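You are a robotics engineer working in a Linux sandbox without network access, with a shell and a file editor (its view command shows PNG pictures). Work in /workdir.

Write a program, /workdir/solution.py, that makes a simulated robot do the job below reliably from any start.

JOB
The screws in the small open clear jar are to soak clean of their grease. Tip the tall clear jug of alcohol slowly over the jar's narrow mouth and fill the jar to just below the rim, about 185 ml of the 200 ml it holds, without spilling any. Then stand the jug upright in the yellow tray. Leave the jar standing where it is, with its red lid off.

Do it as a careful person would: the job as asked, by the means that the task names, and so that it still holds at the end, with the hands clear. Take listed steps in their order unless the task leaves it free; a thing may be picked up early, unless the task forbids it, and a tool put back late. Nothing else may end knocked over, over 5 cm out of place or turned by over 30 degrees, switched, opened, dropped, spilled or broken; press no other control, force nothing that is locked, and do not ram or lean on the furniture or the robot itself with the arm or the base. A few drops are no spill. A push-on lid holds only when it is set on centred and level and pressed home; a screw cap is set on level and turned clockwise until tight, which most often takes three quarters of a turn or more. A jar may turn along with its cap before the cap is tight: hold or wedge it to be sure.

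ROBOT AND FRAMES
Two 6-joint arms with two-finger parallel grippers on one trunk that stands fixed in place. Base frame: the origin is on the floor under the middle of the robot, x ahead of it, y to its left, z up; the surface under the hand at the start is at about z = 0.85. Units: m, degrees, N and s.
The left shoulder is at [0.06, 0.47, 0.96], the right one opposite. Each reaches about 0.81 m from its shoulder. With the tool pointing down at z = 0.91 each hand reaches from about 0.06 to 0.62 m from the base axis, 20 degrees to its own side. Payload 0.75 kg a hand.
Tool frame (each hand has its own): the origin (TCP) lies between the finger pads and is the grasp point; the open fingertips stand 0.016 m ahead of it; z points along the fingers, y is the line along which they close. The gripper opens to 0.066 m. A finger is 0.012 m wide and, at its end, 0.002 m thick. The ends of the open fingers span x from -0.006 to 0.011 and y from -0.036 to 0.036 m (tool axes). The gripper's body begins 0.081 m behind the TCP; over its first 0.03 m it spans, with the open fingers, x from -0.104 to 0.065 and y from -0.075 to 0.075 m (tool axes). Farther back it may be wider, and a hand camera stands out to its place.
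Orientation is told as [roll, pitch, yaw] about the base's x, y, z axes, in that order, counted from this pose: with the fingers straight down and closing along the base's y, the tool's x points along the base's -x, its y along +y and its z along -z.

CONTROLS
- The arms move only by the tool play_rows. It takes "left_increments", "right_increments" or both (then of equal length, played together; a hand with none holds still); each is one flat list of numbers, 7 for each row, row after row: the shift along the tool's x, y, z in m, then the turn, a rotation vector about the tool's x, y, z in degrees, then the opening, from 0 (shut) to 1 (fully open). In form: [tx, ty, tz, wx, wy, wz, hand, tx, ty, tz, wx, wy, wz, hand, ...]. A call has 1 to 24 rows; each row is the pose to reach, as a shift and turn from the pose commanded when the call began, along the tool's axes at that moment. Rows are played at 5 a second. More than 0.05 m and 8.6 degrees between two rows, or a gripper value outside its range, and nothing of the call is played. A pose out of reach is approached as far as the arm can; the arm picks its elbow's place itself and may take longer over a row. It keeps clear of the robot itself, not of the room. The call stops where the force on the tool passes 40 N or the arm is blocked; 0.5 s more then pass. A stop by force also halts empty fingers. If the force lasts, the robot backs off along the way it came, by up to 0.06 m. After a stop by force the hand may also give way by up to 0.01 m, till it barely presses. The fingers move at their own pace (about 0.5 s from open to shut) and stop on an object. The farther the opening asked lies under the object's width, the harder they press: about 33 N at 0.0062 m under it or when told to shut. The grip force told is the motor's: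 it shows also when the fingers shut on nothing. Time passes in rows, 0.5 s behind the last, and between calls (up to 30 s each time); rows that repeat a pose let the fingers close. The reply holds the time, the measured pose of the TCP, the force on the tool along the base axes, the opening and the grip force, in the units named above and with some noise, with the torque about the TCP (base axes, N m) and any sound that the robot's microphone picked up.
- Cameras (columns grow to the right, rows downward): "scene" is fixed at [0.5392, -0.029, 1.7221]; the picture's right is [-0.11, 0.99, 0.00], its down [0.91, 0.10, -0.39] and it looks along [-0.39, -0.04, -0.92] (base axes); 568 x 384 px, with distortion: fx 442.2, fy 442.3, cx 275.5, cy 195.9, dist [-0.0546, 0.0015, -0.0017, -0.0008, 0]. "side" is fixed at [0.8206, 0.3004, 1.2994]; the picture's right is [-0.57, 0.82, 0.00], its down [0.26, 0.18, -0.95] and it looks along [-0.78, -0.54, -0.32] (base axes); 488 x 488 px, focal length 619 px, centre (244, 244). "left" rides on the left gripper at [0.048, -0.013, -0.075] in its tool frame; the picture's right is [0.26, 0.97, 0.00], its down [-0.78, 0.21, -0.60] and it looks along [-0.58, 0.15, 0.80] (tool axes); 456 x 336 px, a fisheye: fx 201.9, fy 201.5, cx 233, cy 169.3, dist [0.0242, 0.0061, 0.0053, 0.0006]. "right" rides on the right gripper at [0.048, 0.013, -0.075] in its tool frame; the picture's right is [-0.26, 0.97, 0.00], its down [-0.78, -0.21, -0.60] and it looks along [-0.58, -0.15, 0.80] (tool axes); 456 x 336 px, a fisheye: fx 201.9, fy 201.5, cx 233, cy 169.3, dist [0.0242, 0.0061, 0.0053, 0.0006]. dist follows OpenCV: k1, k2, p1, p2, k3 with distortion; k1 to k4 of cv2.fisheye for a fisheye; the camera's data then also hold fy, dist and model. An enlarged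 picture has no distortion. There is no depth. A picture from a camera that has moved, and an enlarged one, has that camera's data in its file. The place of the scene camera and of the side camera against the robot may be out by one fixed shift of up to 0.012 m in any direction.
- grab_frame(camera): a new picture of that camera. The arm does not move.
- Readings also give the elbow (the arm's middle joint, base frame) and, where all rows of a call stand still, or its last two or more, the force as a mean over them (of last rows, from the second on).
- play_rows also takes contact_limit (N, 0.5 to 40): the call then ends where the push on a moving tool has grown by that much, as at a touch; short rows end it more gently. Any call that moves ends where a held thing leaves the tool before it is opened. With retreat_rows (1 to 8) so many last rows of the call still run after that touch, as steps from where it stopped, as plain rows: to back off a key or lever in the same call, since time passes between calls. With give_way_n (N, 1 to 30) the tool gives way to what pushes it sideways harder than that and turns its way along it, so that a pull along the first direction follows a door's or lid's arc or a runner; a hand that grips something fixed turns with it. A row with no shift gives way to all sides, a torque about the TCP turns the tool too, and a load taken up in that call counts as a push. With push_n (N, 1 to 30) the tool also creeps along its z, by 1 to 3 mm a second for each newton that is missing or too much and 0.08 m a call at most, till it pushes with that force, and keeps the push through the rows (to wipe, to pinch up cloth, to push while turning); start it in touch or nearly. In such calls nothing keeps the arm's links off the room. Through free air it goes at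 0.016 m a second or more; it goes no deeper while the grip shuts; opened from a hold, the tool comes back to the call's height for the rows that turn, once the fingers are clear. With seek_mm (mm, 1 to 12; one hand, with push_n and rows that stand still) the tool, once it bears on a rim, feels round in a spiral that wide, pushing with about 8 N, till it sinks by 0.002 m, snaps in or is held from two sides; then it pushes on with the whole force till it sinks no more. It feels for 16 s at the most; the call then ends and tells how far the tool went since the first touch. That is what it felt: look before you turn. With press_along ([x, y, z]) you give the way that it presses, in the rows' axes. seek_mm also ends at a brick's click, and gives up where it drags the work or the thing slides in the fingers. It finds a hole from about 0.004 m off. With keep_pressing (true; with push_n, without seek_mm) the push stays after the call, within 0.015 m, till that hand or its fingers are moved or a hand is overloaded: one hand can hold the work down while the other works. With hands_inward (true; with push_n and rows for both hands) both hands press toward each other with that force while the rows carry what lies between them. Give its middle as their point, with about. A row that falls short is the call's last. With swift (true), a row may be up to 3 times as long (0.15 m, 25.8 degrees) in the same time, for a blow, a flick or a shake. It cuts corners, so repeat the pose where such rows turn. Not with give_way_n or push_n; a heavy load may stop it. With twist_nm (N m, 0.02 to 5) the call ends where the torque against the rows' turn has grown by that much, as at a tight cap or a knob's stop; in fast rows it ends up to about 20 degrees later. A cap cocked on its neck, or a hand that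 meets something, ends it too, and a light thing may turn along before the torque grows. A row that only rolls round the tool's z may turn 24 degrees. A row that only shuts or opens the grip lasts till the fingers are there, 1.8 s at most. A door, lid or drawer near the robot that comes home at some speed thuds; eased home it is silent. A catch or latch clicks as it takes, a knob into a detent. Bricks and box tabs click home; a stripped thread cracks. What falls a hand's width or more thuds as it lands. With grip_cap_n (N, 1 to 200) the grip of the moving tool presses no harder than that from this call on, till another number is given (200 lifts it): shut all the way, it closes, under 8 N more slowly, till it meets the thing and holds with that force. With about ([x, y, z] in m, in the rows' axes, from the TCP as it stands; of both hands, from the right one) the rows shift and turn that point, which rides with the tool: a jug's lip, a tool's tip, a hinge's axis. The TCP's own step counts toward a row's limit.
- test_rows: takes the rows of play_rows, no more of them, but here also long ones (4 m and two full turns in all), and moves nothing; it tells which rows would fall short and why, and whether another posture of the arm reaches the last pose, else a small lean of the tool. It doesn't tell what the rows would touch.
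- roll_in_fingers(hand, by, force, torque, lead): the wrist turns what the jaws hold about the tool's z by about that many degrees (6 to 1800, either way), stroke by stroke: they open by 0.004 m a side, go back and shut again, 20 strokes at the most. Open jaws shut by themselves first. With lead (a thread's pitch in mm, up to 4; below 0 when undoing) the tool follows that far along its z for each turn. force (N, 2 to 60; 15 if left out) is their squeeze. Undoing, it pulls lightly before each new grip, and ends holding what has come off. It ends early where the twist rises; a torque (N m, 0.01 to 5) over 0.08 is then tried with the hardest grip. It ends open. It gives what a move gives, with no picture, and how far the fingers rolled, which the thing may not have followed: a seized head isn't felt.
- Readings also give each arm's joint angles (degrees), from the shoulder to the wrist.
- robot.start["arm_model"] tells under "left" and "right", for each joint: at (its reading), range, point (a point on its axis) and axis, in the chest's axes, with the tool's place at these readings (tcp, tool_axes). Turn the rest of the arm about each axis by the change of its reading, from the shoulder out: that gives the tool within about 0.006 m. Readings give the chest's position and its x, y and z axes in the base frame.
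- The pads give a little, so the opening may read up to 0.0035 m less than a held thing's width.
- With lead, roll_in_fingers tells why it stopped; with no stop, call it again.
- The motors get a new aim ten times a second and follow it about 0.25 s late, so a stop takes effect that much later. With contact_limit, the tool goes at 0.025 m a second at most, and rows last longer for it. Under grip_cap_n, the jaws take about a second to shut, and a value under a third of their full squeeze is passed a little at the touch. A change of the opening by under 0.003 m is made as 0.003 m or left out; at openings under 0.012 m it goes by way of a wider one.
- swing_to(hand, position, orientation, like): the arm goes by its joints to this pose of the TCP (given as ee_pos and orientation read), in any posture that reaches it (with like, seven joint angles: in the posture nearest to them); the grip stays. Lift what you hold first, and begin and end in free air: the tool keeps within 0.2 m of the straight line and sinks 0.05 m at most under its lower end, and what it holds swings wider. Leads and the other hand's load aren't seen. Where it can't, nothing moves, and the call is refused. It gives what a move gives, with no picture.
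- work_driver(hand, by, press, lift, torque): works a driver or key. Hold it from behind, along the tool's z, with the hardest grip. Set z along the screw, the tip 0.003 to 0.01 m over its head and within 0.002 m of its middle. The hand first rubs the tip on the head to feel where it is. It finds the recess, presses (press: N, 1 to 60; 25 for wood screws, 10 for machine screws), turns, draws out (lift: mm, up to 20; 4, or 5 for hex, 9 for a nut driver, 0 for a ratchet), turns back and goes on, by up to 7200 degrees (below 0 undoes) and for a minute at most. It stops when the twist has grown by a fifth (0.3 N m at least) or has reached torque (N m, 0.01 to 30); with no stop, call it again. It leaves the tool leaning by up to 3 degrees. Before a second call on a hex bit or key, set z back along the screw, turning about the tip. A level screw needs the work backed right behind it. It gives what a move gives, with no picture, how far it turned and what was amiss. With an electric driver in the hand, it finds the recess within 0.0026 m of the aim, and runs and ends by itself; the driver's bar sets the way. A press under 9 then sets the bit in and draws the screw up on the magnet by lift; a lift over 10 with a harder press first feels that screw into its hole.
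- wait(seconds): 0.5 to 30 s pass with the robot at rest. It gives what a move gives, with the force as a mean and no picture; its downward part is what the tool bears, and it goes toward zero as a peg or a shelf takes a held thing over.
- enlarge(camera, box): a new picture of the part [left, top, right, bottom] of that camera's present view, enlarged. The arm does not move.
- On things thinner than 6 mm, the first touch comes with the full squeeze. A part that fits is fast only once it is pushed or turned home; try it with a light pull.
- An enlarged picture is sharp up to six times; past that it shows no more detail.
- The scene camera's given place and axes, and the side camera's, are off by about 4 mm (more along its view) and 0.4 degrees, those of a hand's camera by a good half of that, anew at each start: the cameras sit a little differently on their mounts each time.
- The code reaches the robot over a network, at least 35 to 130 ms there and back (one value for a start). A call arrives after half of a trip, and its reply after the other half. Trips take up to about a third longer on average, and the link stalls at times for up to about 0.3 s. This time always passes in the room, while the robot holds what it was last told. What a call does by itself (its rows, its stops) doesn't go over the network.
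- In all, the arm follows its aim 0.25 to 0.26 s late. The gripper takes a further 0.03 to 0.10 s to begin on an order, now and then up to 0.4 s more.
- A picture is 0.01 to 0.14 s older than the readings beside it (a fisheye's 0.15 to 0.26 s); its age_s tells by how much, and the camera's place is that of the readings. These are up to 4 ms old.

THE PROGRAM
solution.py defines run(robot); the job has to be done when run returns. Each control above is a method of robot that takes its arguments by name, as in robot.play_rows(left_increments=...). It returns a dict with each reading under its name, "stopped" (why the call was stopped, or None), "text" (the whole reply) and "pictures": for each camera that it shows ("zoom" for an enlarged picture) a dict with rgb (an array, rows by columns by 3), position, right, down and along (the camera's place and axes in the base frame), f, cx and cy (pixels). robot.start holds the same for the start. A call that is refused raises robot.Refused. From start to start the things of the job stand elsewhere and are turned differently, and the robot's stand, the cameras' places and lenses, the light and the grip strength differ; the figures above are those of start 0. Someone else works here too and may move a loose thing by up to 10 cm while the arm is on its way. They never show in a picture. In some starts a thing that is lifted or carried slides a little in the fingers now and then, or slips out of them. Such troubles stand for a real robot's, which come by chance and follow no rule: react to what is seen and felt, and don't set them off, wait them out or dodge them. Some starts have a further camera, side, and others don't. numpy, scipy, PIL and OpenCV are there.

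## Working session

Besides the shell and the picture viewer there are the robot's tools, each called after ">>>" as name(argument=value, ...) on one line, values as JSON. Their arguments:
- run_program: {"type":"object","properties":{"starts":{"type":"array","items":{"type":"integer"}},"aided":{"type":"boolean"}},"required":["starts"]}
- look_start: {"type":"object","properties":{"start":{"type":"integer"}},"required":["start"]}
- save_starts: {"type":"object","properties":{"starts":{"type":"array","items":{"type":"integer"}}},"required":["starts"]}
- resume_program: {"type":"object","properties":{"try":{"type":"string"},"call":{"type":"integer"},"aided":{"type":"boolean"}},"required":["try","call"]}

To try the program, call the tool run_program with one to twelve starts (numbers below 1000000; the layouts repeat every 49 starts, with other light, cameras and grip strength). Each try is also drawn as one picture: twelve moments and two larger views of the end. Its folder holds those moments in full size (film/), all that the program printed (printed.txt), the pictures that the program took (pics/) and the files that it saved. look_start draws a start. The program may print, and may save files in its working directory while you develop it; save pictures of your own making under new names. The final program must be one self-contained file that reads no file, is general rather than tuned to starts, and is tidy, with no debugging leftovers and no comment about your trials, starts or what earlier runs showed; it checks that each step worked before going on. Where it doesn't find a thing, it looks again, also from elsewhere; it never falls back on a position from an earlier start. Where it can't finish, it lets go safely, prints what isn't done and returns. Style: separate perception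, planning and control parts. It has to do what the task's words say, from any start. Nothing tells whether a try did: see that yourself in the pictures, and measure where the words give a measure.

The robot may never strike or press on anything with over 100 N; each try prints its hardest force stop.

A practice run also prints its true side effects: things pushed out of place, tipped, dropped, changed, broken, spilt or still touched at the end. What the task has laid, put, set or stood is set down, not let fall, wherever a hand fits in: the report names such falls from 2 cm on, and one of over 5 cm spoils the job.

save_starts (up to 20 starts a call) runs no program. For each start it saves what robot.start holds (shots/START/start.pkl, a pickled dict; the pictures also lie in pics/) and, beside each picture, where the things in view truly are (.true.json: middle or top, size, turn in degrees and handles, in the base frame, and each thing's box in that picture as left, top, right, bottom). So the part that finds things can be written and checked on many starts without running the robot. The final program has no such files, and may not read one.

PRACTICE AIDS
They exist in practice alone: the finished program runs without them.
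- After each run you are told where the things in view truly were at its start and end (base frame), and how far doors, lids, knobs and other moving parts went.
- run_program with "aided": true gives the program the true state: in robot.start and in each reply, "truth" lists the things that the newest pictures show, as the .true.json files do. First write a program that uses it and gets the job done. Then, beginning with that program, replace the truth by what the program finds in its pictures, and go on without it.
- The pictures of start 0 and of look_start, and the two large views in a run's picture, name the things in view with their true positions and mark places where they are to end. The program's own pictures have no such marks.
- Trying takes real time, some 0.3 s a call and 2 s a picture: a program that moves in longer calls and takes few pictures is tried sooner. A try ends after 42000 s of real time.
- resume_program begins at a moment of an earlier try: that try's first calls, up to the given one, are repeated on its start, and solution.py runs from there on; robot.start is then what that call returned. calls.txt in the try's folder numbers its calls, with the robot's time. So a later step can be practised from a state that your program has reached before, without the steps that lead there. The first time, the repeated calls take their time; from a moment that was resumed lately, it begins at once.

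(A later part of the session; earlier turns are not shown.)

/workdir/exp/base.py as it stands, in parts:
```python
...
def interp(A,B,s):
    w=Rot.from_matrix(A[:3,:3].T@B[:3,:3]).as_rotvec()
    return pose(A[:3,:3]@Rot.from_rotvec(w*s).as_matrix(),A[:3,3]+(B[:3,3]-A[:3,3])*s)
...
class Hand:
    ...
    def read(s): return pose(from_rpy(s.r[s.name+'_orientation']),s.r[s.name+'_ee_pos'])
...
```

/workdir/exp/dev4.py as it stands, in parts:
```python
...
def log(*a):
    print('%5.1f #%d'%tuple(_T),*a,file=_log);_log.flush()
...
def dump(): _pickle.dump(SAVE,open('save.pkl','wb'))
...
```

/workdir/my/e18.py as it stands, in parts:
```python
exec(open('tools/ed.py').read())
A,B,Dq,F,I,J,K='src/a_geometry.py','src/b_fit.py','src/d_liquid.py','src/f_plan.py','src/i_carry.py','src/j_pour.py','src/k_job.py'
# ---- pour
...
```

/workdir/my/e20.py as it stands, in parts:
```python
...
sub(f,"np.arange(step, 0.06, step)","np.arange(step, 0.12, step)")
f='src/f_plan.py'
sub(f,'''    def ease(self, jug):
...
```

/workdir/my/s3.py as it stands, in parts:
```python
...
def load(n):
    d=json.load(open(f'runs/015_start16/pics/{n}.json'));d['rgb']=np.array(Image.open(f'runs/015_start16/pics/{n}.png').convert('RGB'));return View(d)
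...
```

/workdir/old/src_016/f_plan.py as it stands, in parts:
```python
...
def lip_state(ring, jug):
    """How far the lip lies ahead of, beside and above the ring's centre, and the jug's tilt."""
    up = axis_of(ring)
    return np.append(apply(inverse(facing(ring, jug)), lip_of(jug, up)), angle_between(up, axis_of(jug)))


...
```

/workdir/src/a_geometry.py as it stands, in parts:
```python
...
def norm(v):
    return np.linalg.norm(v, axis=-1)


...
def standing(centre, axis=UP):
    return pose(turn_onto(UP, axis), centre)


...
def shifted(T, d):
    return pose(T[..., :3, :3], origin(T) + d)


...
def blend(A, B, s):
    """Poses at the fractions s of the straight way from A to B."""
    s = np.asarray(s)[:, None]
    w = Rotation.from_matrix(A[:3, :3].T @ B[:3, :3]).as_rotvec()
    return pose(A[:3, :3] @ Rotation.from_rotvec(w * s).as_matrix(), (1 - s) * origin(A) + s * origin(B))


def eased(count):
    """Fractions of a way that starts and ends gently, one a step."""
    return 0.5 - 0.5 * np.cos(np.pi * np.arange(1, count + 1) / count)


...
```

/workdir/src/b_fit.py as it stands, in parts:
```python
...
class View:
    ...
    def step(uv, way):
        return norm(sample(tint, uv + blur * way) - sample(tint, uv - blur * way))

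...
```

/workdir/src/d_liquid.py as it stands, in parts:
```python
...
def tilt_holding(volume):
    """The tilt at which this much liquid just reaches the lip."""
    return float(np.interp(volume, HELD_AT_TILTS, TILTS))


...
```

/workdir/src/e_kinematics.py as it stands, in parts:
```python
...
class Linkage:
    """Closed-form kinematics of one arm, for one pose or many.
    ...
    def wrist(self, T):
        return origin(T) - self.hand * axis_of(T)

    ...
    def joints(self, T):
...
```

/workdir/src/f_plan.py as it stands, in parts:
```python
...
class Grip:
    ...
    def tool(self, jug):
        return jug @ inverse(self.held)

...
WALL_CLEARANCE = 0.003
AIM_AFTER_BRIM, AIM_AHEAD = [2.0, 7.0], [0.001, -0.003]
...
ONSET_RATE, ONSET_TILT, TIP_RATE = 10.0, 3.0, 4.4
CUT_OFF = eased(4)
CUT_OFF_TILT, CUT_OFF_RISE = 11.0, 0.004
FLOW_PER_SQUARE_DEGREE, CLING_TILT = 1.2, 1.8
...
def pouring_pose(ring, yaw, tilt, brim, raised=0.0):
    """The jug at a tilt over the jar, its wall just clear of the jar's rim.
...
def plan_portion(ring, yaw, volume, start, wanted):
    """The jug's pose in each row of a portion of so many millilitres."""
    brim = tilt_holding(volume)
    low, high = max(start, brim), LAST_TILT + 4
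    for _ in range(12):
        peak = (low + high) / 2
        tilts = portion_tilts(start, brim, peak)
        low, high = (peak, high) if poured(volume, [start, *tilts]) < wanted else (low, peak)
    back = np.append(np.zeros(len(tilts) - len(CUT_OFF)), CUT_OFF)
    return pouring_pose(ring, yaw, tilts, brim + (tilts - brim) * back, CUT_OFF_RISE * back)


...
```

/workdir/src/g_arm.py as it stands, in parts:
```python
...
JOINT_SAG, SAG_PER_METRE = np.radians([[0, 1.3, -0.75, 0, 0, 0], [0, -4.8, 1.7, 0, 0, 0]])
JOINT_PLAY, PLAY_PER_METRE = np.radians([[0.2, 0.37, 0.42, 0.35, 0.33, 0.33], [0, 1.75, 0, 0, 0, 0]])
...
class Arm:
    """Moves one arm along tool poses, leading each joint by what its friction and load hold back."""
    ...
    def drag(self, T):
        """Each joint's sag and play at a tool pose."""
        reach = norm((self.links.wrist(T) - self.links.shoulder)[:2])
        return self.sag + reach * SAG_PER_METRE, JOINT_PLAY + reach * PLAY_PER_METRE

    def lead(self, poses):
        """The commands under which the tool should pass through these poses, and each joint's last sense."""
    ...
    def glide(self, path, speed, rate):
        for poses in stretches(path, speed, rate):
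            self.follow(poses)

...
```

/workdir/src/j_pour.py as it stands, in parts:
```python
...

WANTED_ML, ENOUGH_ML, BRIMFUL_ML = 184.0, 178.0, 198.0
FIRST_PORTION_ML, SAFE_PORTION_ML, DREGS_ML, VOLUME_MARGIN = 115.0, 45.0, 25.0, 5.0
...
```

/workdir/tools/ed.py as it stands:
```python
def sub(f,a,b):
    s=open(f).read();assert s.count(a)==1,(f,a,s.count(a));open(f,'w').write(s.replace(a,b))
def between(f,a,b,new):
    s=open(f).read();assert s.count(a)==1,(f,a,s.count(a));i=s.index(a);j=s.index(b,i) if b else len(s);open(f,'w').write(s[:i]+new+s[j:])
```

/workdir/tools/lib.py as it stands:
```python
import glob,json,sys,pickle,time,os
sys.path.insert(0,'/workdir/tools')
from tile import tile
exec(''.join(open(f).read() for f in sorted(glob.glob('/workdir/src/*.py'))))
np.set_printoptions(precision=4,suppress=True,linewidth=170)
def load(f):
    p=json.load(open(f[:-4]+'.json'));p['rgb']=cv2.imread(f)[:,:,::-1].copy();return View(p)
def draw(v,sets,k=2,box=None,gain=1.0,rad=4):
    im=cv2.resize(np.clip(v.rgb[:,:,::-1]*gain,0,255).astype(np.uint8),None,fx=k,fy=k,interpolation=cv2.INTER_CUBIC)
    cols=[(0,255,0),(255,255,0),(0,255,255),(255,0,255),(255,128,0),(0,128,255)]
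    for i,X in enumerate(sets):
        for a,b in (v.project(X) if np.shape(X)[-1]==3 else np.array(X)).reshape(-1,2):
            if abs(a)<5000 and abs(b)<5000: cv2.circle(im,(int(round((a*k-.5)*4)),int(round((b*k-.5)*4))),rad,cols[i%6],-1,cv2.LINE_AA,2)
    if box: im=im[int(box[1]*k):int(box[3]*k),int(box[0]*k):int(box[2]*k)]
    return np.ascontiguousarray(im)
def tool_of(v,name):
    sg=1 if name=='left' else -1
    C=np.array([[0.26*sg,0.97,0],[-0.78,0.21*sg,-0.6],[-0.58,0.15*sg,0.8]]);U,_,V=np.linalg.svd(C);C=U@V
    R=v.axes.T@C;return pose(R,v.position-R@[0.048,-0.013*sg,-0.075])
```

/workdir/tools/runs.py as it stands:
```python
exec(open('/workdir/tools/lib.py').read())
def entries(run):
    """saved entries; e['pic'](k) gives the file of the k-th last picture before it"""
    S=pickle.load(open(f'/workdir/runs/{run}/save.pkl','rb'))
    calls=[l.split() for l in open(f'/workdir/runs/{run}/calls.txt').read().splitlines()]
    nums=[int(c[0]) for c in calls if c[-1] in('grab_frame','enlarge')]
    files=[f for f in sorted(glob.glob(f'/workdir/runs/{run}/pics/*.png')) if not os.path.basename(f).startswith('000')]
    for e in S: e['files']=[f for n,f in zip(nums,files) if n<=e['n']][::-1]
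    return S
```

```bash
cd /workdir; cat > my/j6.py <<'E'
exec(open('/workdir/tools/runs.py').read())
np.set_printoptions(precision=2,suppress=True,linewidth=220)
for run in sys.argv[1:]:
    E=entries(run);print('==',run)
    idx=[i for i,e in enumerate(E) if e['kind']=='portion']
    for i in idx:
        p=[x for x in E[i:] if x['kind']=='play'][0]
        m=[x for x in E[:i] if x['kind']=='measure'][-1]
        d=np.degrees
        print(' q0',d(p['q0']),'lag0',d(p['c0']-p['q0']),'sag',d(m['sag'])[1:3])
        for j in (1,2,3): print('   j',j,'cmd-q0',d(p['c'][:,j]-p['q0'][j]).round(1),'end q',d(p['q'][j]-p['q0'][j]).round(2))
E
python my/j6.py 018_start3 017_start28 017_start33 016_start32; sed -n 1,98p src/e_kinematics.py
```

```text
== 018_start3
 q0 [-38.    42.13  56.56 -37.99  55.93 -21.92] lag0 [ 0.1  -2.38  0.13 -0.65 -0.6   0.64] sag [ 1.2  -1.13]
   j 1 cmd-q0 [-3.2 -3.8 -4.3 -4.7 -5.  -4.9 -4.9 -3.3 -2.4 -2.4 -4.  -5.  -5.1 -5.2 -5.2 -5.3 -5.3 -5.4 -5.4 -5.4 -5.4 -5.6 -5.9 -4.2] end q -3.44
   j 2 cmd-q0 [ 2.1  3.9  5.6  7.2  8.7  9.3  9.8 10.3 10.8 11.3 11.9 12.5 13.1 13.6 14.2 14.7 15.3 15.8 16.3 16.8 15.  12.8 10.6  9.3] end q 10.36
   j 3 cmd-q0 [ -3.4  -6.6  -9.8 -13.2 -16.6 -18.4 -19.9 -21.5 -23.  -24.5 -26.1 -27.6 -29.1 -30.6 -32.1 -33.6 -35.1 -36.6 -38.  -39.5 -36.1 -29.3 -22.4 -19.5] end q -20.22
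 q0 [-34.53  38.52  66.53 -57.98  51.45  -3.49] lag0 [-0.36 -0.59 -0.61  0.46 -0.34 -0.39] sag [ 0.59 -1.33]
   j 1 cmd-q0 [-0.2 -1.9 -2.9 -1.3 -0.3 -0.1  0.   0.2  0.2  0.2  0.2  0.3  0.3  0.4 -1.2 -2.9 -3.2 -3.2] end q -1.24
   j 2 cmd-q0 [ 2.4  3.8  5.1  6.1  6.4  6.8  7.1  7.5  7.9  8.4  8.9  9.3  9.8 10.2  8.6  7.1  4.9  3.9] end q 4.39
   j 3 cmd-q0 [ -4.8  -8.4 -11.9 -15.2 -16.7 -18.2 -19.6 -21.1 -22.5 -23.9 -25.3 -26.7 -28.  -29.3 -26.2 -20.  -13.4 -10.6] end q -10.72
== 017_start28
 q0 [-27.16  34.37  69.89 -52.67  52.67 -12.72] lag0 [ 0.05 -2.22  0.02 -0.37 -0.46  0.24] sag [ 1.1  -1.11]
   j 1 cmd-q0 [-2.4 -2.8 -3.1 -3.4 -3.4 -3.4 -3.4 -3.4 -3.4 -3.3 -3.4 -3.4 -3.5 -3.5 -3.5 -3.4 -3.4 -3.4 -3.4 -1.8 -3.5 -3.8 -4.1 -2.5] end q -1.73
   j 2 cmd-q0 [ 1.3  2.9  4.3  5.8  6.7  7.3  7.8  8.2  8.7  9.3  9.8 10.3 10.9 11.4 11.9 12.4 12.9 13.4 13.9 14.3 12.6 10.4  8.2  7.1] end q 8.41
   j 3 cmd-q0 [ -3.7  -7.  -10.4 -13.8 -16.5 -18.  -19.5 -21.  -22.5 -23.9 -25.4 -26.8 -28.2 -29.6 -30.9 -32.3 -33.6 -34.9 -36.2 -37.5 -34.4 -28.2 -21.7 -19. ] end q -19.88
 q0 [-23.77  32.66  78.17 -72.48  51.79   5.73] lag0 [-0.32 -0.82 -1.14  0.83 -0.26 -1.02] sag [ 0.47 -1.46]
   j 1 cmd-q0 [-0.4 -2.  -2.7 -1.1 -0.3 -0.1 -0.   0.1  0.2  0.3  0.4  0.5  0.6  0.7 -1.  -2.6 -3.  -3. ] end q -0.89
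   j 2 cmd-q0 [1.  2.2 3.4 4.4 4.9 5.3 5.6 6.  6.4 6.9 7.3 7.7 8.1 8.5 6.9 5.3 3.2 2.2] end q 2.74
   j 3 cmd-q0 [ -3.3  -6.5  -9.6 -12.7 -14.1 -15.4 -16.7 -18.  -19.2 -20.4 -21.5 -22.7 -23.8 -24.9 -22.1 -16.7 -10.9  -8.4] end q -8.77
== 017_start33
 q0 [ 49.93  47.93  51.38  48.98  69.18 -34.41] lag0 [-0.21 -2.95  0.89  1.35 -0.53 -0.73] sag [ 0.93 -0.41]
   j 1 cmd-q0 [-1.3 -0.1 -0.1 -0.1 -0.   0.   0.1  0.2  0.3  0.4  0.5  0.5  0.6  0.7  0.8  0.9  1.   1.1  1.2  1.4 -0.4 -2.  -2.6 -2.7] end q 0.02
   j 2 cmd-q0 [1.7 2.6 3.5 4.3 5.1 5.4 5.8 6.1 6.4 6.7 7.1 7.3 7.6 7.9 8.2 8.5 8.7 9.  9.3 9.5 8.2 6.8 5.3 4.6] end q 4.95
   j 3 cmd-q0 [ 3.9  6.3  8.7 11.1 13.2 14.2 15.3 16.3 17.4 18.4 19.4 20.4 21.4 22.4 23.4 24.3 25.3 26.2 27.2 28.1 25.7 21.3 16.7 14.8] end q 14.13
 q0 [ 46.73  48.16  55.87  62.81  69.53 -42.89] lag0 [ 0.11 -2.95  0.1   0.97 -0.15 -0.36] sag [ 0.93 -0.69]
   j 1 cmd-q0 [-2.9 -1.2  0.1  0.4  0.6  0.7  0.9  1.   1.2  1.3  1.5  1.6  1.8  1.9  2.1  2.3  2.4  0.6 -1.4 -2.1 -2.4] end q 0.33
   j 2 cmd-q0 [1.8 2.5 3.2 3.8 4.2 4.5 4.7 5.  5.2 5.4 5.7 5.9 6.1 6.3 6.5 6.7 6.9 5.6 4.6 3.3 2.8] end q 3.01
   j 3 cmd-q0 [ 3.8  6.   8.2 10.3 11.8 12.8 13.7 14.6 15.6 16.5 17.4 18.3 19.1 20.  20.9 21.7 22.6 20.2 16.1 11.8 10.1] end q 9.62
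== 016_start32

# ================================================================ planning: the arms

ROWS_PER_SECOND, ROWS_PER_CALL = 5, 24
PARK_JOINTS = np.radians([0, -20, 90, 0, 110, 0])
PLAN_EASE, LEAST_EASE = 10.0, 3.0
MACHINES_X = 0.71

# Balls (x, y, z, radius) in the tool frame that together enclose a hand, and the radius of a forearm.
HAND_BALLS = np.array([[0, 0.025, -0.005, 0.022], [0, -0.025, -0.005, 0.022], [0, 0.04, -0.05, 0.035],
                       [0, -0.04, -0.05, 0.035], [0, 0.045, -0.105, 0.04], [0, -0.045, -0.105, 0.04],
                       [0.055, 0, -0.085, 0.025], [-0.06, 0, -0.11, 0.035], [-0.11, 0, -0.125, 0.05],
                       [0, 0, -0.16, 0.05]])
FOREARM_R = 0.05
ARM_RADII = np.append(HAND_BALLS[:, 3], [FOREARM_R] * 4)


class Linkage:
    """Closed-form kinematics of one arm, for one pose or many.

    The joints, in radians, are waist, shoulder, elbow, forearm roll, wrist bend and wrist twist.
    """

    def __init__(self, start, name):
        model = start["arm_model"][name]
        points = np.array(model["point"])
        self.name, self.side = name, 1 if name == "left" else -1
        self.shoulder = np.array(start["chest position"]) + points[1]
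        self.upper, self.fore = norm(points[3] - points[1]), norm(points[5] - points[3])
        self.hand = norm(np.array(model["tcp"]) - points[5])
        self.camera = np.array([0.048, -0.013 * self.side, -0.075])

    def wrist(self, T):
        return origin(T) - self.hand * axis_of(T)

    def waist(self, T):
        return azimuth(self.wrist(T) - self.shoulder)

    @staticmethod
    def limbs(waist, shoulder, elbow):
        """The directions of the upper arm, the forearm and the elbow's axis."""
        out = heading(np.degrees(waist))
        upper, fore = (np.sin(a)[..., None] * out + np.cos(a)[..., None] * UP for a in (shoulder, shoulder + elbow))
        return upper, fore, np.cross(UP, out)

    def joints(self, T):
        d = self.wrist(T) - self.shoulder
        waist = np.arctan2(d[..., 1], d[..., 0])
        elbow = np.arccos(np.clip((dot(d, d) - self.upper ** 2 - self.fore ** 2) / (2 * self.upper * self.fore), -1, 1))
        shoulder = np.arccos(unit(d)[..., 2]) - np.arctan2(self.fore * np.sin(elbow),
                                                           self.upper + self.fore * np.cos(elbow))
        _, fore, across = self.limbs(waist, shoulder, elbow)
        y, z = T[..., :3, 1], axis_of(T)
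        hinge = unit(np.cross(fore, z))
        return np.stack([waist, shoulder, elbow, np.arctan2(dot(np.cross(across, hinge), fore), dot(across, hinge)),
                         np.arccos(np.clip(dot(fore, z), -1, 1)),
                         np.arctan2(dot(np.cross(hinge, y), z), dot(hinge, y))], -1)

    def tool(self, q):
        upper, fore, across = self.limbs(q[..., 0], q[..., 1], q[..., 2])
        roll, bend, twist = q[..., 3:4], q[..., 4:5], q[..., 5:6]
        hinge = np.cos(roll) * across + np.sin(roll) * np.cross(fore, across)
        z = np.cos(bend) * fore + np.sin(bend) * np.cross(hinge, fore)
        y = np.cos(twist) * hinge + np.sin(twist) * np.cross(z, hinge)
        return pose(np.stack([np.cross(y, z), y, z], -1),
                    self.shoulder + self.upper * upper + self.fore * fore + self.hand * z)

    def balls(self, T):
        """The centres of the balls that enclose hand and forearm; their radii are ARM_RADII."""
        q = self.joints(T)
        fore = self.limbs(q[..., 0], q[..., 1], q[..., 2])[1]
        back = np.linspace(0, 0.8, 4)[:, None] * self.fore
        return np.concatenate([apply(T, HAND_BALLS[:, :3]), self.wrist(T)[..., None, :] - back * fore[..., None, :]], -2)

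    def ease(self, T):
        """How far a pose stays inside the arm's reach and short of the machines, in degrees or units of 2 mm.

        An arm that is almost straight counts as out of reach: there its own friction reads as a large force.
        """
        waist, shoulder, elbow, roll, bend, twist = np.moveaxis(np.degrees(self.joints(T)), -1, 0)
        front = (apply(T, HAND_BALLS[:, :3])[..., 0] + HAND_BALLS[:, 3]).max(-1)
        return np.min([1.5 * (elbow - 32), 150 - elbow, 2 * (69 - shoulder), shoulder + 50, 124 - bend, bend - 8,
                       160 - abs(roll), 165 - abs(twist), 130 - abs(waist), 500 * (MACHINES_X + 0.02 - front)], 0)

    def by_joints(self, A, B, count=40):
        """The way from one pose to another with all joints moving evenly."""
        return self.tool(np.linspace(self.joints(A), self.joints(B), count))

    def drawn_back(self, T, degrees):
        """A pose raised by swinging the wrist up about the shoulder, which needs no more reach."""
        d = self.wrist(T) - self.shoulder
        return shifted(T, turn(np.cross(d, UP), degrees) @ d - d)


def ball_gap(a, radii_a, b, radii_b):
    """The least gap between two sets of balls."""
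    return (norm(a[..., :, None, :] - b[..., None, :, :]) - radii_a[:, None] - radii_b).min((-1, -2))
Traceback (most recent call last):
  File "/workdir/my/j6.py", line 10, in <module>
    print(' q0',d(p['q0']),'lag0',d(p['c0']-p['q0']),'sag',d(m['sag'])[1:3])
                                                             ~^^^^^^^
KeyError: 'sag'
```

```bash
cd /workdir; cat > my/j7.py <<'E'
exec(open('/workdir/tools/runs.py').read())
np.set_printoptions(precision=2,suppress=True,linewidth=220)
start=pickle.load(open(sorted(glob.glob('shots/*/start.pkl'))[0],'rb'))
LK={n:Linkage(start,n) for n in('left','right')}
data=[]
for run in sorted(os.listdir('runs')):
    if not run[:3] in('015','016','017','018'): continue
    S=pickle.load(open(f'runs/{run}/save.pkl','rb'));seq={'left':[],'right':[]};ml=0;tag=''
    for e in S:
        if e['kind']=='portion': tag='p'
        elif e['kind']=='measure' and tag!='p': tag='l'
        elif e['kind']=='calm': tag=''
        if e['kind']!='play': continue
        L=LK[e['name']];c=np.degrees(np.vstack([e['c0'],e['c']]));q=np.degrees(e['q']);q0=np.degrees(e['q0'])
        reach=norm((L.wrist(L.tool(e['q']))-L.shoulder)[:2])
        sag0=np.degrees(JOINT_SAG+reach*SAG_PER_METRE);play=np.degrees(JOINT_PLAY+reach*PLAY_PER_METRE)
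        d=np.diff(c,axis=0);sense=np.zeros(6)
        for j in range(6):
            nz=np.flatnonzero(abs(d[:,j])>0.02)
            if not len(nz): continue
            s=np.sign(d[nz[-1],j]);k=len(d)
            while k>0 and d[k-1,j]*s>-0.02: k-=1
            run_=(c[-1,j]-c[k,j])*s
            if run_>2*play[j]+0.3 or (k==0 and (q[j]-q0[j])*s>0.2): sense[j]=s
        seq[e['name']].append(dict(lag=c[-1]-q-sag0,play=play,sense=sense,tag=tag,hold=0.001<e['gap']<0.01,n=len(d),F=norm(np.array(e['force'])),reach=reach))
        if tag=='p': tag='l'
    data+=[(run,n,s) for n,s in seq.items()]
pickle.dump(data,open('my/j7.pkl','wb'))
def ev(gs,gp,show=False):
    out={'l':[],'p':[],'':[]}
    for run,n,s in data:
        sag=np.zeros(6);dp=np.zeros(6)
        for e in s:
            play=e['play']+dp;r=e['lag']-sag
            err=np.where(e['sense']!=0,r-e['sense']*play,r-np.clip(r,-play,play))
            if e['n']==3 and e['hold'] and e['tag']=='': continue
            if e['hold']: out[e['tag']].append(np.where(e['sense']!=0,err,np.nan))
            sag=sag+gs*err;dp=dp+gp*err*e['sense']
    return {k:np.sqrt(np.nanmean(np.array(v)**2,0)) for k,v in out.items()},{k:np.nanmean(np.array(v),0) for k,v in out.items()},{k:np.isfinite(v).sum(0) for k,v in out.items()}
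for gs,gp in((0.7,0),(0.5,0),(0.3,0),(0.5,0.2),(0.4,0.3),(0.3,0.2),(0.3,0.1),(0.2,0.1)):
    r,m,c=ev(gs,gp);print(gs,gp,'line',r['l'],'portion',r['p'],'mean',m['p'])
print(c)
E
python my/j7.py
```

```text
0.7 0 line [0.12 0.26 0.34 0.3  0.33 0.35] portion [0.11 0.34 0.34 0.37 0.31 0.4 ] mean [ 0.    0.23 -0.13 -0.01  0.12  0.03]
0.5 0 line [0.12 0.27 0.33 0.31 0.31 0.34] portion [0.1  0.3  0.32 0.34 0.3  0.37] mean [ 0.01  0.21 -0.15  0.    0.13  0.02]
0.3 0 line [0.12 0.29 0.31 0.36 0.29 0.34] portion [0.11 0.23 0.31 0.32 0.3  0.34] mean [ 0.01  0.15 -0.17  0.03  0.12  0.01]
0.5 0.2 line [0.15 0.25 0.32 0.31 0.29 0.36] portion [0.24 0.32 0.33 0.38 0.32 0.44] mean [-0.01  0.21 -0.09  0.04  0.12 -0.  ]
0.4 0.3 line [0.14 0.28 0.32 0.31 0.29 0.36] portion [0.2  0.31 0.34 0.37 0.33 0.4 ] mean [-0.    0.19 -0.09  0.06  0.11 -0.02]
0.3 0.2 line [0.14 0.28 0.3  0.34 0.28 0.36] portion [0.19 0.27 0.31 0.36 0.31 0.38] mean [-0.01  0.17 -0.11  0.08  0.11 -0.03]
0.3 0.1 line [0.14 0.27 0.3  0.36 0.28 0.36] portion [0.19 0.25 0.3  0.35 0.3  0.39] mean [-0.02  0.16 -0.13  0.07  0.11 -0.03]
0.2 0.1 line [0.15 0.29 0.29 0.41 0.28 0.39] portion [0.17 0.21 0.3  0.36 0.29 0.36] mean [-0.02  0.12 -0.15  0.1   0.08 -0.06]
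{'l': array([147, 126, 163, 167, 163, 168]), 'p': array([98, 62, 98, 98, 90, 98]), '': array([418, 551, 637, 521, 654, 547])}
```

```bash
cd /workdir; cp -r src old/src_018; cat > my/e21.py <<'E'
exec(open('tools/ed.py').read())
between('src/g_arm.py','    def lead(self, poses):','    def glide(','''    def lead(self, poses):
        """The commands under which the tool should pass through these poses, and each joint's sense at the end.

        That sense is zero for a joint that is at rest then, or has only just turned round.
        """
        held = self.links.joints(self.pose)
        offset = self.links.joints(self.command) - held
        commands, travel = [], np.zeros(6)
        for T in poses:
            step, (sag, play) = self.links.joints(T) - held, self.drag(T)
            step[np.abs(step) < np.radians(0.06)] = 0
            held, travel = held + step, np.where(step * travel < 0, 0, travel) + step
            aim = np.where(travel != 0, sag + np.sign(travel) * play, offset)
            offset = offset + np.clip(aim - offset, -np.radians(1.5), np.radians(1.5))
            commands.append(self.links.tool(held + offset))
        return commands, np.sign(travel) * (np.abs(travel) > np.radians(0.25)) * np.isclose(offset, aim)

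    def follow(self, poses, in_free_air=True):
        """Plays one pose a row; in free air, it learns each joint's sag from how far it trails its command."""
        before = self.links.joints(self.pose)
        commands, sense = self.lead(poses)
        self.play(commands)
        if in_free_air:
            now, (sag, play) = self.links.joints(self.pose), self.drag(self.pose)
            lag = self.links.joints(self.command) - now - sag
            slid = (np.abs(now - before) > np.radians(0.15)) & (sense != 0)
            self.sag = self.sag + 0.5 * (lag - np.where(slid, sense * play, np.clip(lag, -play, play)))

''')
E
cat tools/ed.py; python my/e21.py; sed -n 66,104p src/g_arm.py
```

```text
def sub(f,a,b):
    s=open(f).read();assert s.count(a)==1,(f,a,s.count(a));open(f,'w').write(s.replace(a,b))
def between(f,a,b,new):
    s=open(f).read();assert s.count(a)==1,(f,a,s.count(a));i=s.index(a);j=s.index(b,i) if b else len(s);open(f,'w').write(s[:i]+new+s[j:])
        steps = inverse(self.command) @ np.array(commands)
        rows = np.column_stack([origin(steps), Rotation.from_matrix(steps[:, :3, :3]).as_rotvec(degrees=True),
                                np.full(len(steps), self.opening)])
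        try:
            reply = self.robot.play_rows(**{self.name + "_increments": rows.ravel().tolist()})
        except self.robot.Refused as refusal:
            raise Setback(f"a move of the {self.name} arm was refused ({refusal})") from None
        self.take_reading(reply)
        self.stopped = bool(reply["stopped"])
        if self.stopped:
            self.command = self.pose
            raise Stop(f"the {self.name} arm was stopped ({reply['stopped']})")
        self.command = commands[-1]

    def drag(self, T):
        """Each joint's sag and play at a tool pose."""
        reach = norm((self.links.wrist(T) - self.links.shoulder)[:2])
        return self.sag + reach * SAG_PER_METRE, JOINT_PLAY + reach * PLAY_PER_METRE

    def lead(self, poses):
        """The commands under which the tool should pass through these poses, and each joint's sense at the end.

        That sense is zero for a joint that is at rest then, or has only just turned round.
        """
        held = self.links.joints(self.pose)
        offset = self.links.joints(self.command) - held
        commands, travel = [], np.zeros(6)
        for T in poses:
            step, (sag, play) = self.links.joints(T) - held, self.drag(T)
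            step[np.abs(step) < np.radians(0.06)] = 0
            held, travel = held + step, np.where(step * travel < 0, 0, travel) + step
            aim = np.where(travel != 0, sag + np.sign(travel) * play, offset)
            offset = offset + np.clip(aim - offset, -np.radians(1.5), np.radians(1.5))
            commands.append(self.links.tool(held + offset))
        return commands, np.sign(travel) * (np.abs(travel) > np.radians(0.25)) * np.isclose(offset, aim)

    def follow(self, poses, in_free_air=True):
        """Plays one pose a row; in free air, it learns each joint's sag from how far it trails its command."""
        before = self.links.joints(self.pose)
```

```bash
cd /workdir; cat > my/e22.py <<'E'
exec(open('tools/ed.py').read())
sub('src/f_plan.py','CUT_OFF_TILT, CUT_OFF_RISE = 11.0, 0.004','CUT_OFF_TILT, CUT_OFF_RISE, PORTION_SINK = 11.0, 0.002, 0.003')
sub('src/f_plan.py','''    """The jug's pose in each row of a portion of so many millilitres."""''','''    """The jug's pose in each row of a portion of so many millilitres.

    The poses sink a little on the way, because the arm rises as the jug gets lighter.
    """''')
sub('src/f_plan.py','''    return pouring_pose(ring, yaw, tilts, brim + (tilts - brim) * back, CUT_OFF_RISE * back)''','''    sunk = np.interp(np.maximum.accumulate(tilts), [start, peak], [0, PORTION_SINK])
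    return pouring_pose(ring, yaw, tilts, brim + (tilts - brim) * back, CUT_OFF_RISE * back - sunk)''')
sub('src/j_pour.py','WANTED_ML, ENOUGH_ML, BRIMFUL_ML = 184.0, 178.0, 198.0','WANTED_ML, ENOUGH_ML, BRIMFUL_ML = 185.0, 178.0, 198.0')
E
python my/e22.py; cat > exp/x19.py <<'E'
STYLE={28:1,26:1,35:1,6:2,34:2,37:2,3:3,29:3,38:3,17:4,24:4,36:4}.get(START,1)
if STYLE==2: AIM_AHEAD=[-0.002,-0.007]
if STYLE==3: ONSET_RATE,ONSET_TILT,TIP_RATE=14.0,4.0,6.5;AIM_AHEAD=[0.0,-0.005]
if STYLE==4: WALL_CLEARANCE,PORTION_SINK=0.002,0.005
log('style',STYLE)
E
tools/build.sh exp/dev4.py exp/x19.py; cat > my/t15.py <<'E'
exec(open('/workdir/tools/lib.py').read())
np.set_printoptions(precision=1,suppress=True,linewidth=220)
ring=standing(np.array([.45,0,.917]))
for V,w in((290,115),(175,70),(120,12)):
    b=tilt_holding(V);P=plan_portion(ring,90,V,b-6.5,w)
    s=np.array([lip_state(ring,p) for p in P]);print(s[:,3]);print(s[:,0]*1e3);print(s[:,2]*1e3-15.5)
start=pickle.load(open(sorted(glob.glob('shots/*/start.pkl'))[0],'rb'))
class R: pass
r=R();r.start=start;a=Arm(r,'left')
c,s=a.lead(blend(a.pose,shifted(a.pose,[0.03,0.02,-0.03]),eased(6)));print(s)
E
python my/t15.py; cat src/k_job.py src/h_survey.py
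```

```text
[48.  50.  52.  54.  55.7 56.6 57.5 58.3 59.2 60.1 61.  61.9 62.7 63.6 64.5 65.4 66.3 67.1 68.  68.9 67.3 63.4 59.5 57.9]
[ 1.   1.   1.   1.   0.  -0.7 -1.4 -2.1 -2.8 -3.  -3.  -3.  -3.  -3.  -3.  -3.  -3.  -3.  -3.  -3.  -3.  -1.8  1.   1. ]
[25.3 23.5 21.9 20.3 18.4 17.3 16.3 15.4 14.4 13.8 13.3 12.8 12.3 11.8 11.3 10.8 10.3  9.8  9.4  8.9  9.9 13.  17.3 18.6]
[59.3 61.4 63.5 65.5 67.1 68.  69.  69.9 70.8 71.7 72.6 73.5 74.4 75.3 76.2 74.6 70.7 66.8 65.2]
[ 1.   1.   1.   1.  -0.1 -0.8 -1.5 -2.3 -3.  -3.  -3.  -3.  -3.  -3.  -3.  -3.  -0.2  1.   1. ]
[17.1 15.5 14.  12.5 10.9 10.1  9.2  8.4  7.7  7.1  6.6  6.1  5.5  5.   4.5  5.5  8.7 11.8 13. ]
[64.7 66.6 68.5 70.4 72.3 73.1 74.  74.8 73.2 69.3 65.5 63.8]
[ 1.   1.   1.   1.   0.2 -0.5 -1.2 -1.9 -0.1  1.   1.   1. ]
[13.8 12.2 10.7  9.3  7.6  6.8  6.1  5.3  6.8  9.7 12.5 13.7]
[ 1. -1.  1.  0. -1.  1.]
# ================================================================ control: the job

MOST_LEGS, MOST_SETBACKS = 14, 7
USUAL_JUG_ML = 290.0


class Job:
    def __init__(self, robot):
        self.robot = robot
        self.arms = {name: Arm(robot, name) for name in ("left", "right")}
        self.filling, self.in_tray, self.dropped = Filling(), False, False
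        self.hints, self.failures, self.failed_yaws, self.carrier = [], Counter(), [], None

    def ended(self):
        return self.filling.ended() and self.in_tray

    def step(self):
        """Looks over the bench and, unless the job has ended, takes the jug one leg further."""
        arms = list(self.arms.values())
        bench = survey(self.robot, arms, self.hints)
        self.in_tray = bench.in_tray(bench.jug, -0.008)
        if self.ended():
            return
        brim = tilt_holding(self.filling.in_jug() if self.filling.totals else USUAL_JUG_ML)
        leg = plan_leg([arm.links for arm in arms], bench, brim, self.filling.ended(), self.failures)
        if leg is None:
            raise Setback("no hand reaches far enough")
        other = next(arm for arm in arms if arm.name != leg.name)
        self.carrier, self.in_tray = Carrier(self.arms[leg.name], other, bench), False
        self.travel(leg, self.carrier)

    def travel(self, leg, carrier):
        """Picks the jug up, pours if the leg says so, and stands it; what fails is noted for the next plan."""
        part = "take"
        try:
            jug, surfaces = carrier.reach_for(leg.lean)
            self.filling.note_surfaces(surfaces)
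            if leg.pours and not self.filling.totals:
                raise Setback("the level in the jug does not show")
            carrier.pick_up(jug)
            if leg.pours:
                part = "pour"
                Pour(carrier, self.filling, self.failed_yaws).run()
                part = "take"
            self.hints = [carrier.set_down(carrier.to_tray() if leg.to_tray else carrier.to_spot(leg.spot_costs))]
        except Setback as setback:
            self.failures[part, leg.name, leg.lean] += not (isinstance(setback, Slip) or carrier.lost())
            raise

    def free_hands(self):
        """Stands a jug that is still held on the bench and draws the fingers out; tells whether that worked."""
        carrier = self.carrier
        for _ in range(3):
            self.dropped = self.dropped or bool(carrier and carrier.lost())
            try:
                if carrier and carrier.holding():
                    carrier.other.park()
                    carrier.arm.recover()
                    carrier.track()
                    carrier.rise()
                    self.hints = [carrier.set_down(carrier.to_spot(checked=False))]
                elif carrier and carrier.round_wall:
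                    self.hints = [origin(carrier.jug()) * [1, 1, 0] + (TABLE_Z + JUG_HEIGHT) * UP]
                    carrier.let_go()
                for arm in self.arms.values():
                    arm.park()
                return True
            except Setback as setback:
                print("The hands are not yet free, because", setback)
        return False

    def report(self):
        filling, amount = self.filling, f"about {self.filling.ml:.0f} ml"
        faults = [text for holds, text in (
            (not filling.full(), f"Not done: the jar holds only {amount}."),
            (filling.run_out and not filling.full(), "The jug has no more to give."),
            (filling.ml > BRIMFUL_ML, "Not as asked: the jar is full to the brim and may have run over."),
            (not filling.seen, f"Not confirmed: the level in the jar did not show; {amount} is only reckoned."),
            (self.dropped, "Not as asked: the jug slipped out of the fingers, and alcohol may have been spilt."),
            (not self.in_tray, "Not done: the jug is not seen standing in the tray.")) if holds]
        print("\n".join(faults) or f"Done: the jar holds {amount} and the jug stands in the tray.")


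def run(robot):
    job, setbacks = Job(robot), 0
    for _ in range(MOST_LEGS):
        try:
            job.step()
        except Setback as setback:
            print("A step failed, because", setback)
            setbacks += 1
            if not job.free_hands() or setbacks == MOST_SETBACKS:
                break
        if job.ended():
            break
    else:
        job.free_hands()
    job.report()
# ================================================================ control: looking over the bench

JAR_FOUND, JUG_FOUND, TRAY_FOUND = 0.6, 0.5, 0.6
LOOKOUTS = np.radians([[-30, -10, 70, 0, 115, -30], [-60, 10, 50, 0, 115, -60]])


def find_jar(view, closer):
    """The centre of the jar's ring, or None. closer(point, reach) gives an enlarged picture."""
    fits = [fit_ring(view, standing(place), 0.008, *view.doubt()) for place in jar_candidates(view)]
    for ring, share in sorted(fits, key=lambda fit: -fit[1])[:2]:
        if share > 0.3:
            ring, share = fit_ring(closer(origin(ring), 0.06), ring, 0.006, *view.doubt())
            if share > JAR_FOUND:
                return view.at_height(origin(ring), TABLE_Z + RING_HEIGHT)
    return None


def find_jug(view, closer, hints):
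    """The centre of the standing jug's rim, or None. hints are places where it was last stood."""
    fits = [fit_jug(view, standing(place), 0.025, *view.doubt()) for place in [*hints, *jug_candidates(view)]]
    for jug, quality in sorted(fits, key=lambda fit: -fit[1])[:3]:
        if quality > 0.3:
            jug = standing(view.at_height(origin(jug), TABLE_Z + JUG_HEIGHT))
            jug, quality = fit_jug(closer(origin(jug) - 0.05 * UP, 0.09), jug, 0.012, *view.doubt())
            if quality > JUG_FOUND:
                return view.at_height(origin(jug), TABLE_Z + JUG_HEIGHT)
    return None


def viewpoints(robot, arms):
    """Names cameras one after another: the fixed ones, then those on the hands, each brought over the bench."""
    yield "scene"
    if "side" in robot.start["pictures"]:
        yield "side"
    for arm in arms:
        mirror = np.array([arm.links.side, 1, 1, 1, 1, arm.links.side])
        for joints in LOOKOUTS:
            arm.swing(arm.links.tool(joints * mirror))
            yield arm.name
        arm.park()


def survey(robot, arms, hints):
    """Finds the jug, the jar and the tray with the arms out of the way."""
    for arm in arms:
        arm.park()
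    jug = jar = tray = overview = None
    for camera in viewpoints(robot, arms):
        view = take_picture(robot, camera)
        overview = overview or view

        def closer(point, reach):
            return enlarge(robot, camera, view, point, reach)

        jar = find_jar(view, closer) if jar is None else jar
        jug = find_jug(view, closer, hints) if jug is None else jug
        if tray is None:
            tray, share = find_tray(view)
            tray = tray if share > TRAY_FOUND else None
        missing = [name for name, found in (("jug", jug), ("jar", jar), ("tray", tray)) if found is None]
        if not missing:
            for arm in arms:
                arm.park()
            return Bench(jug, jar, tray, Clutter(overview, jug, jar), overview)
    raise Setback("no camera shows the " + " or the ".join(missing))
```

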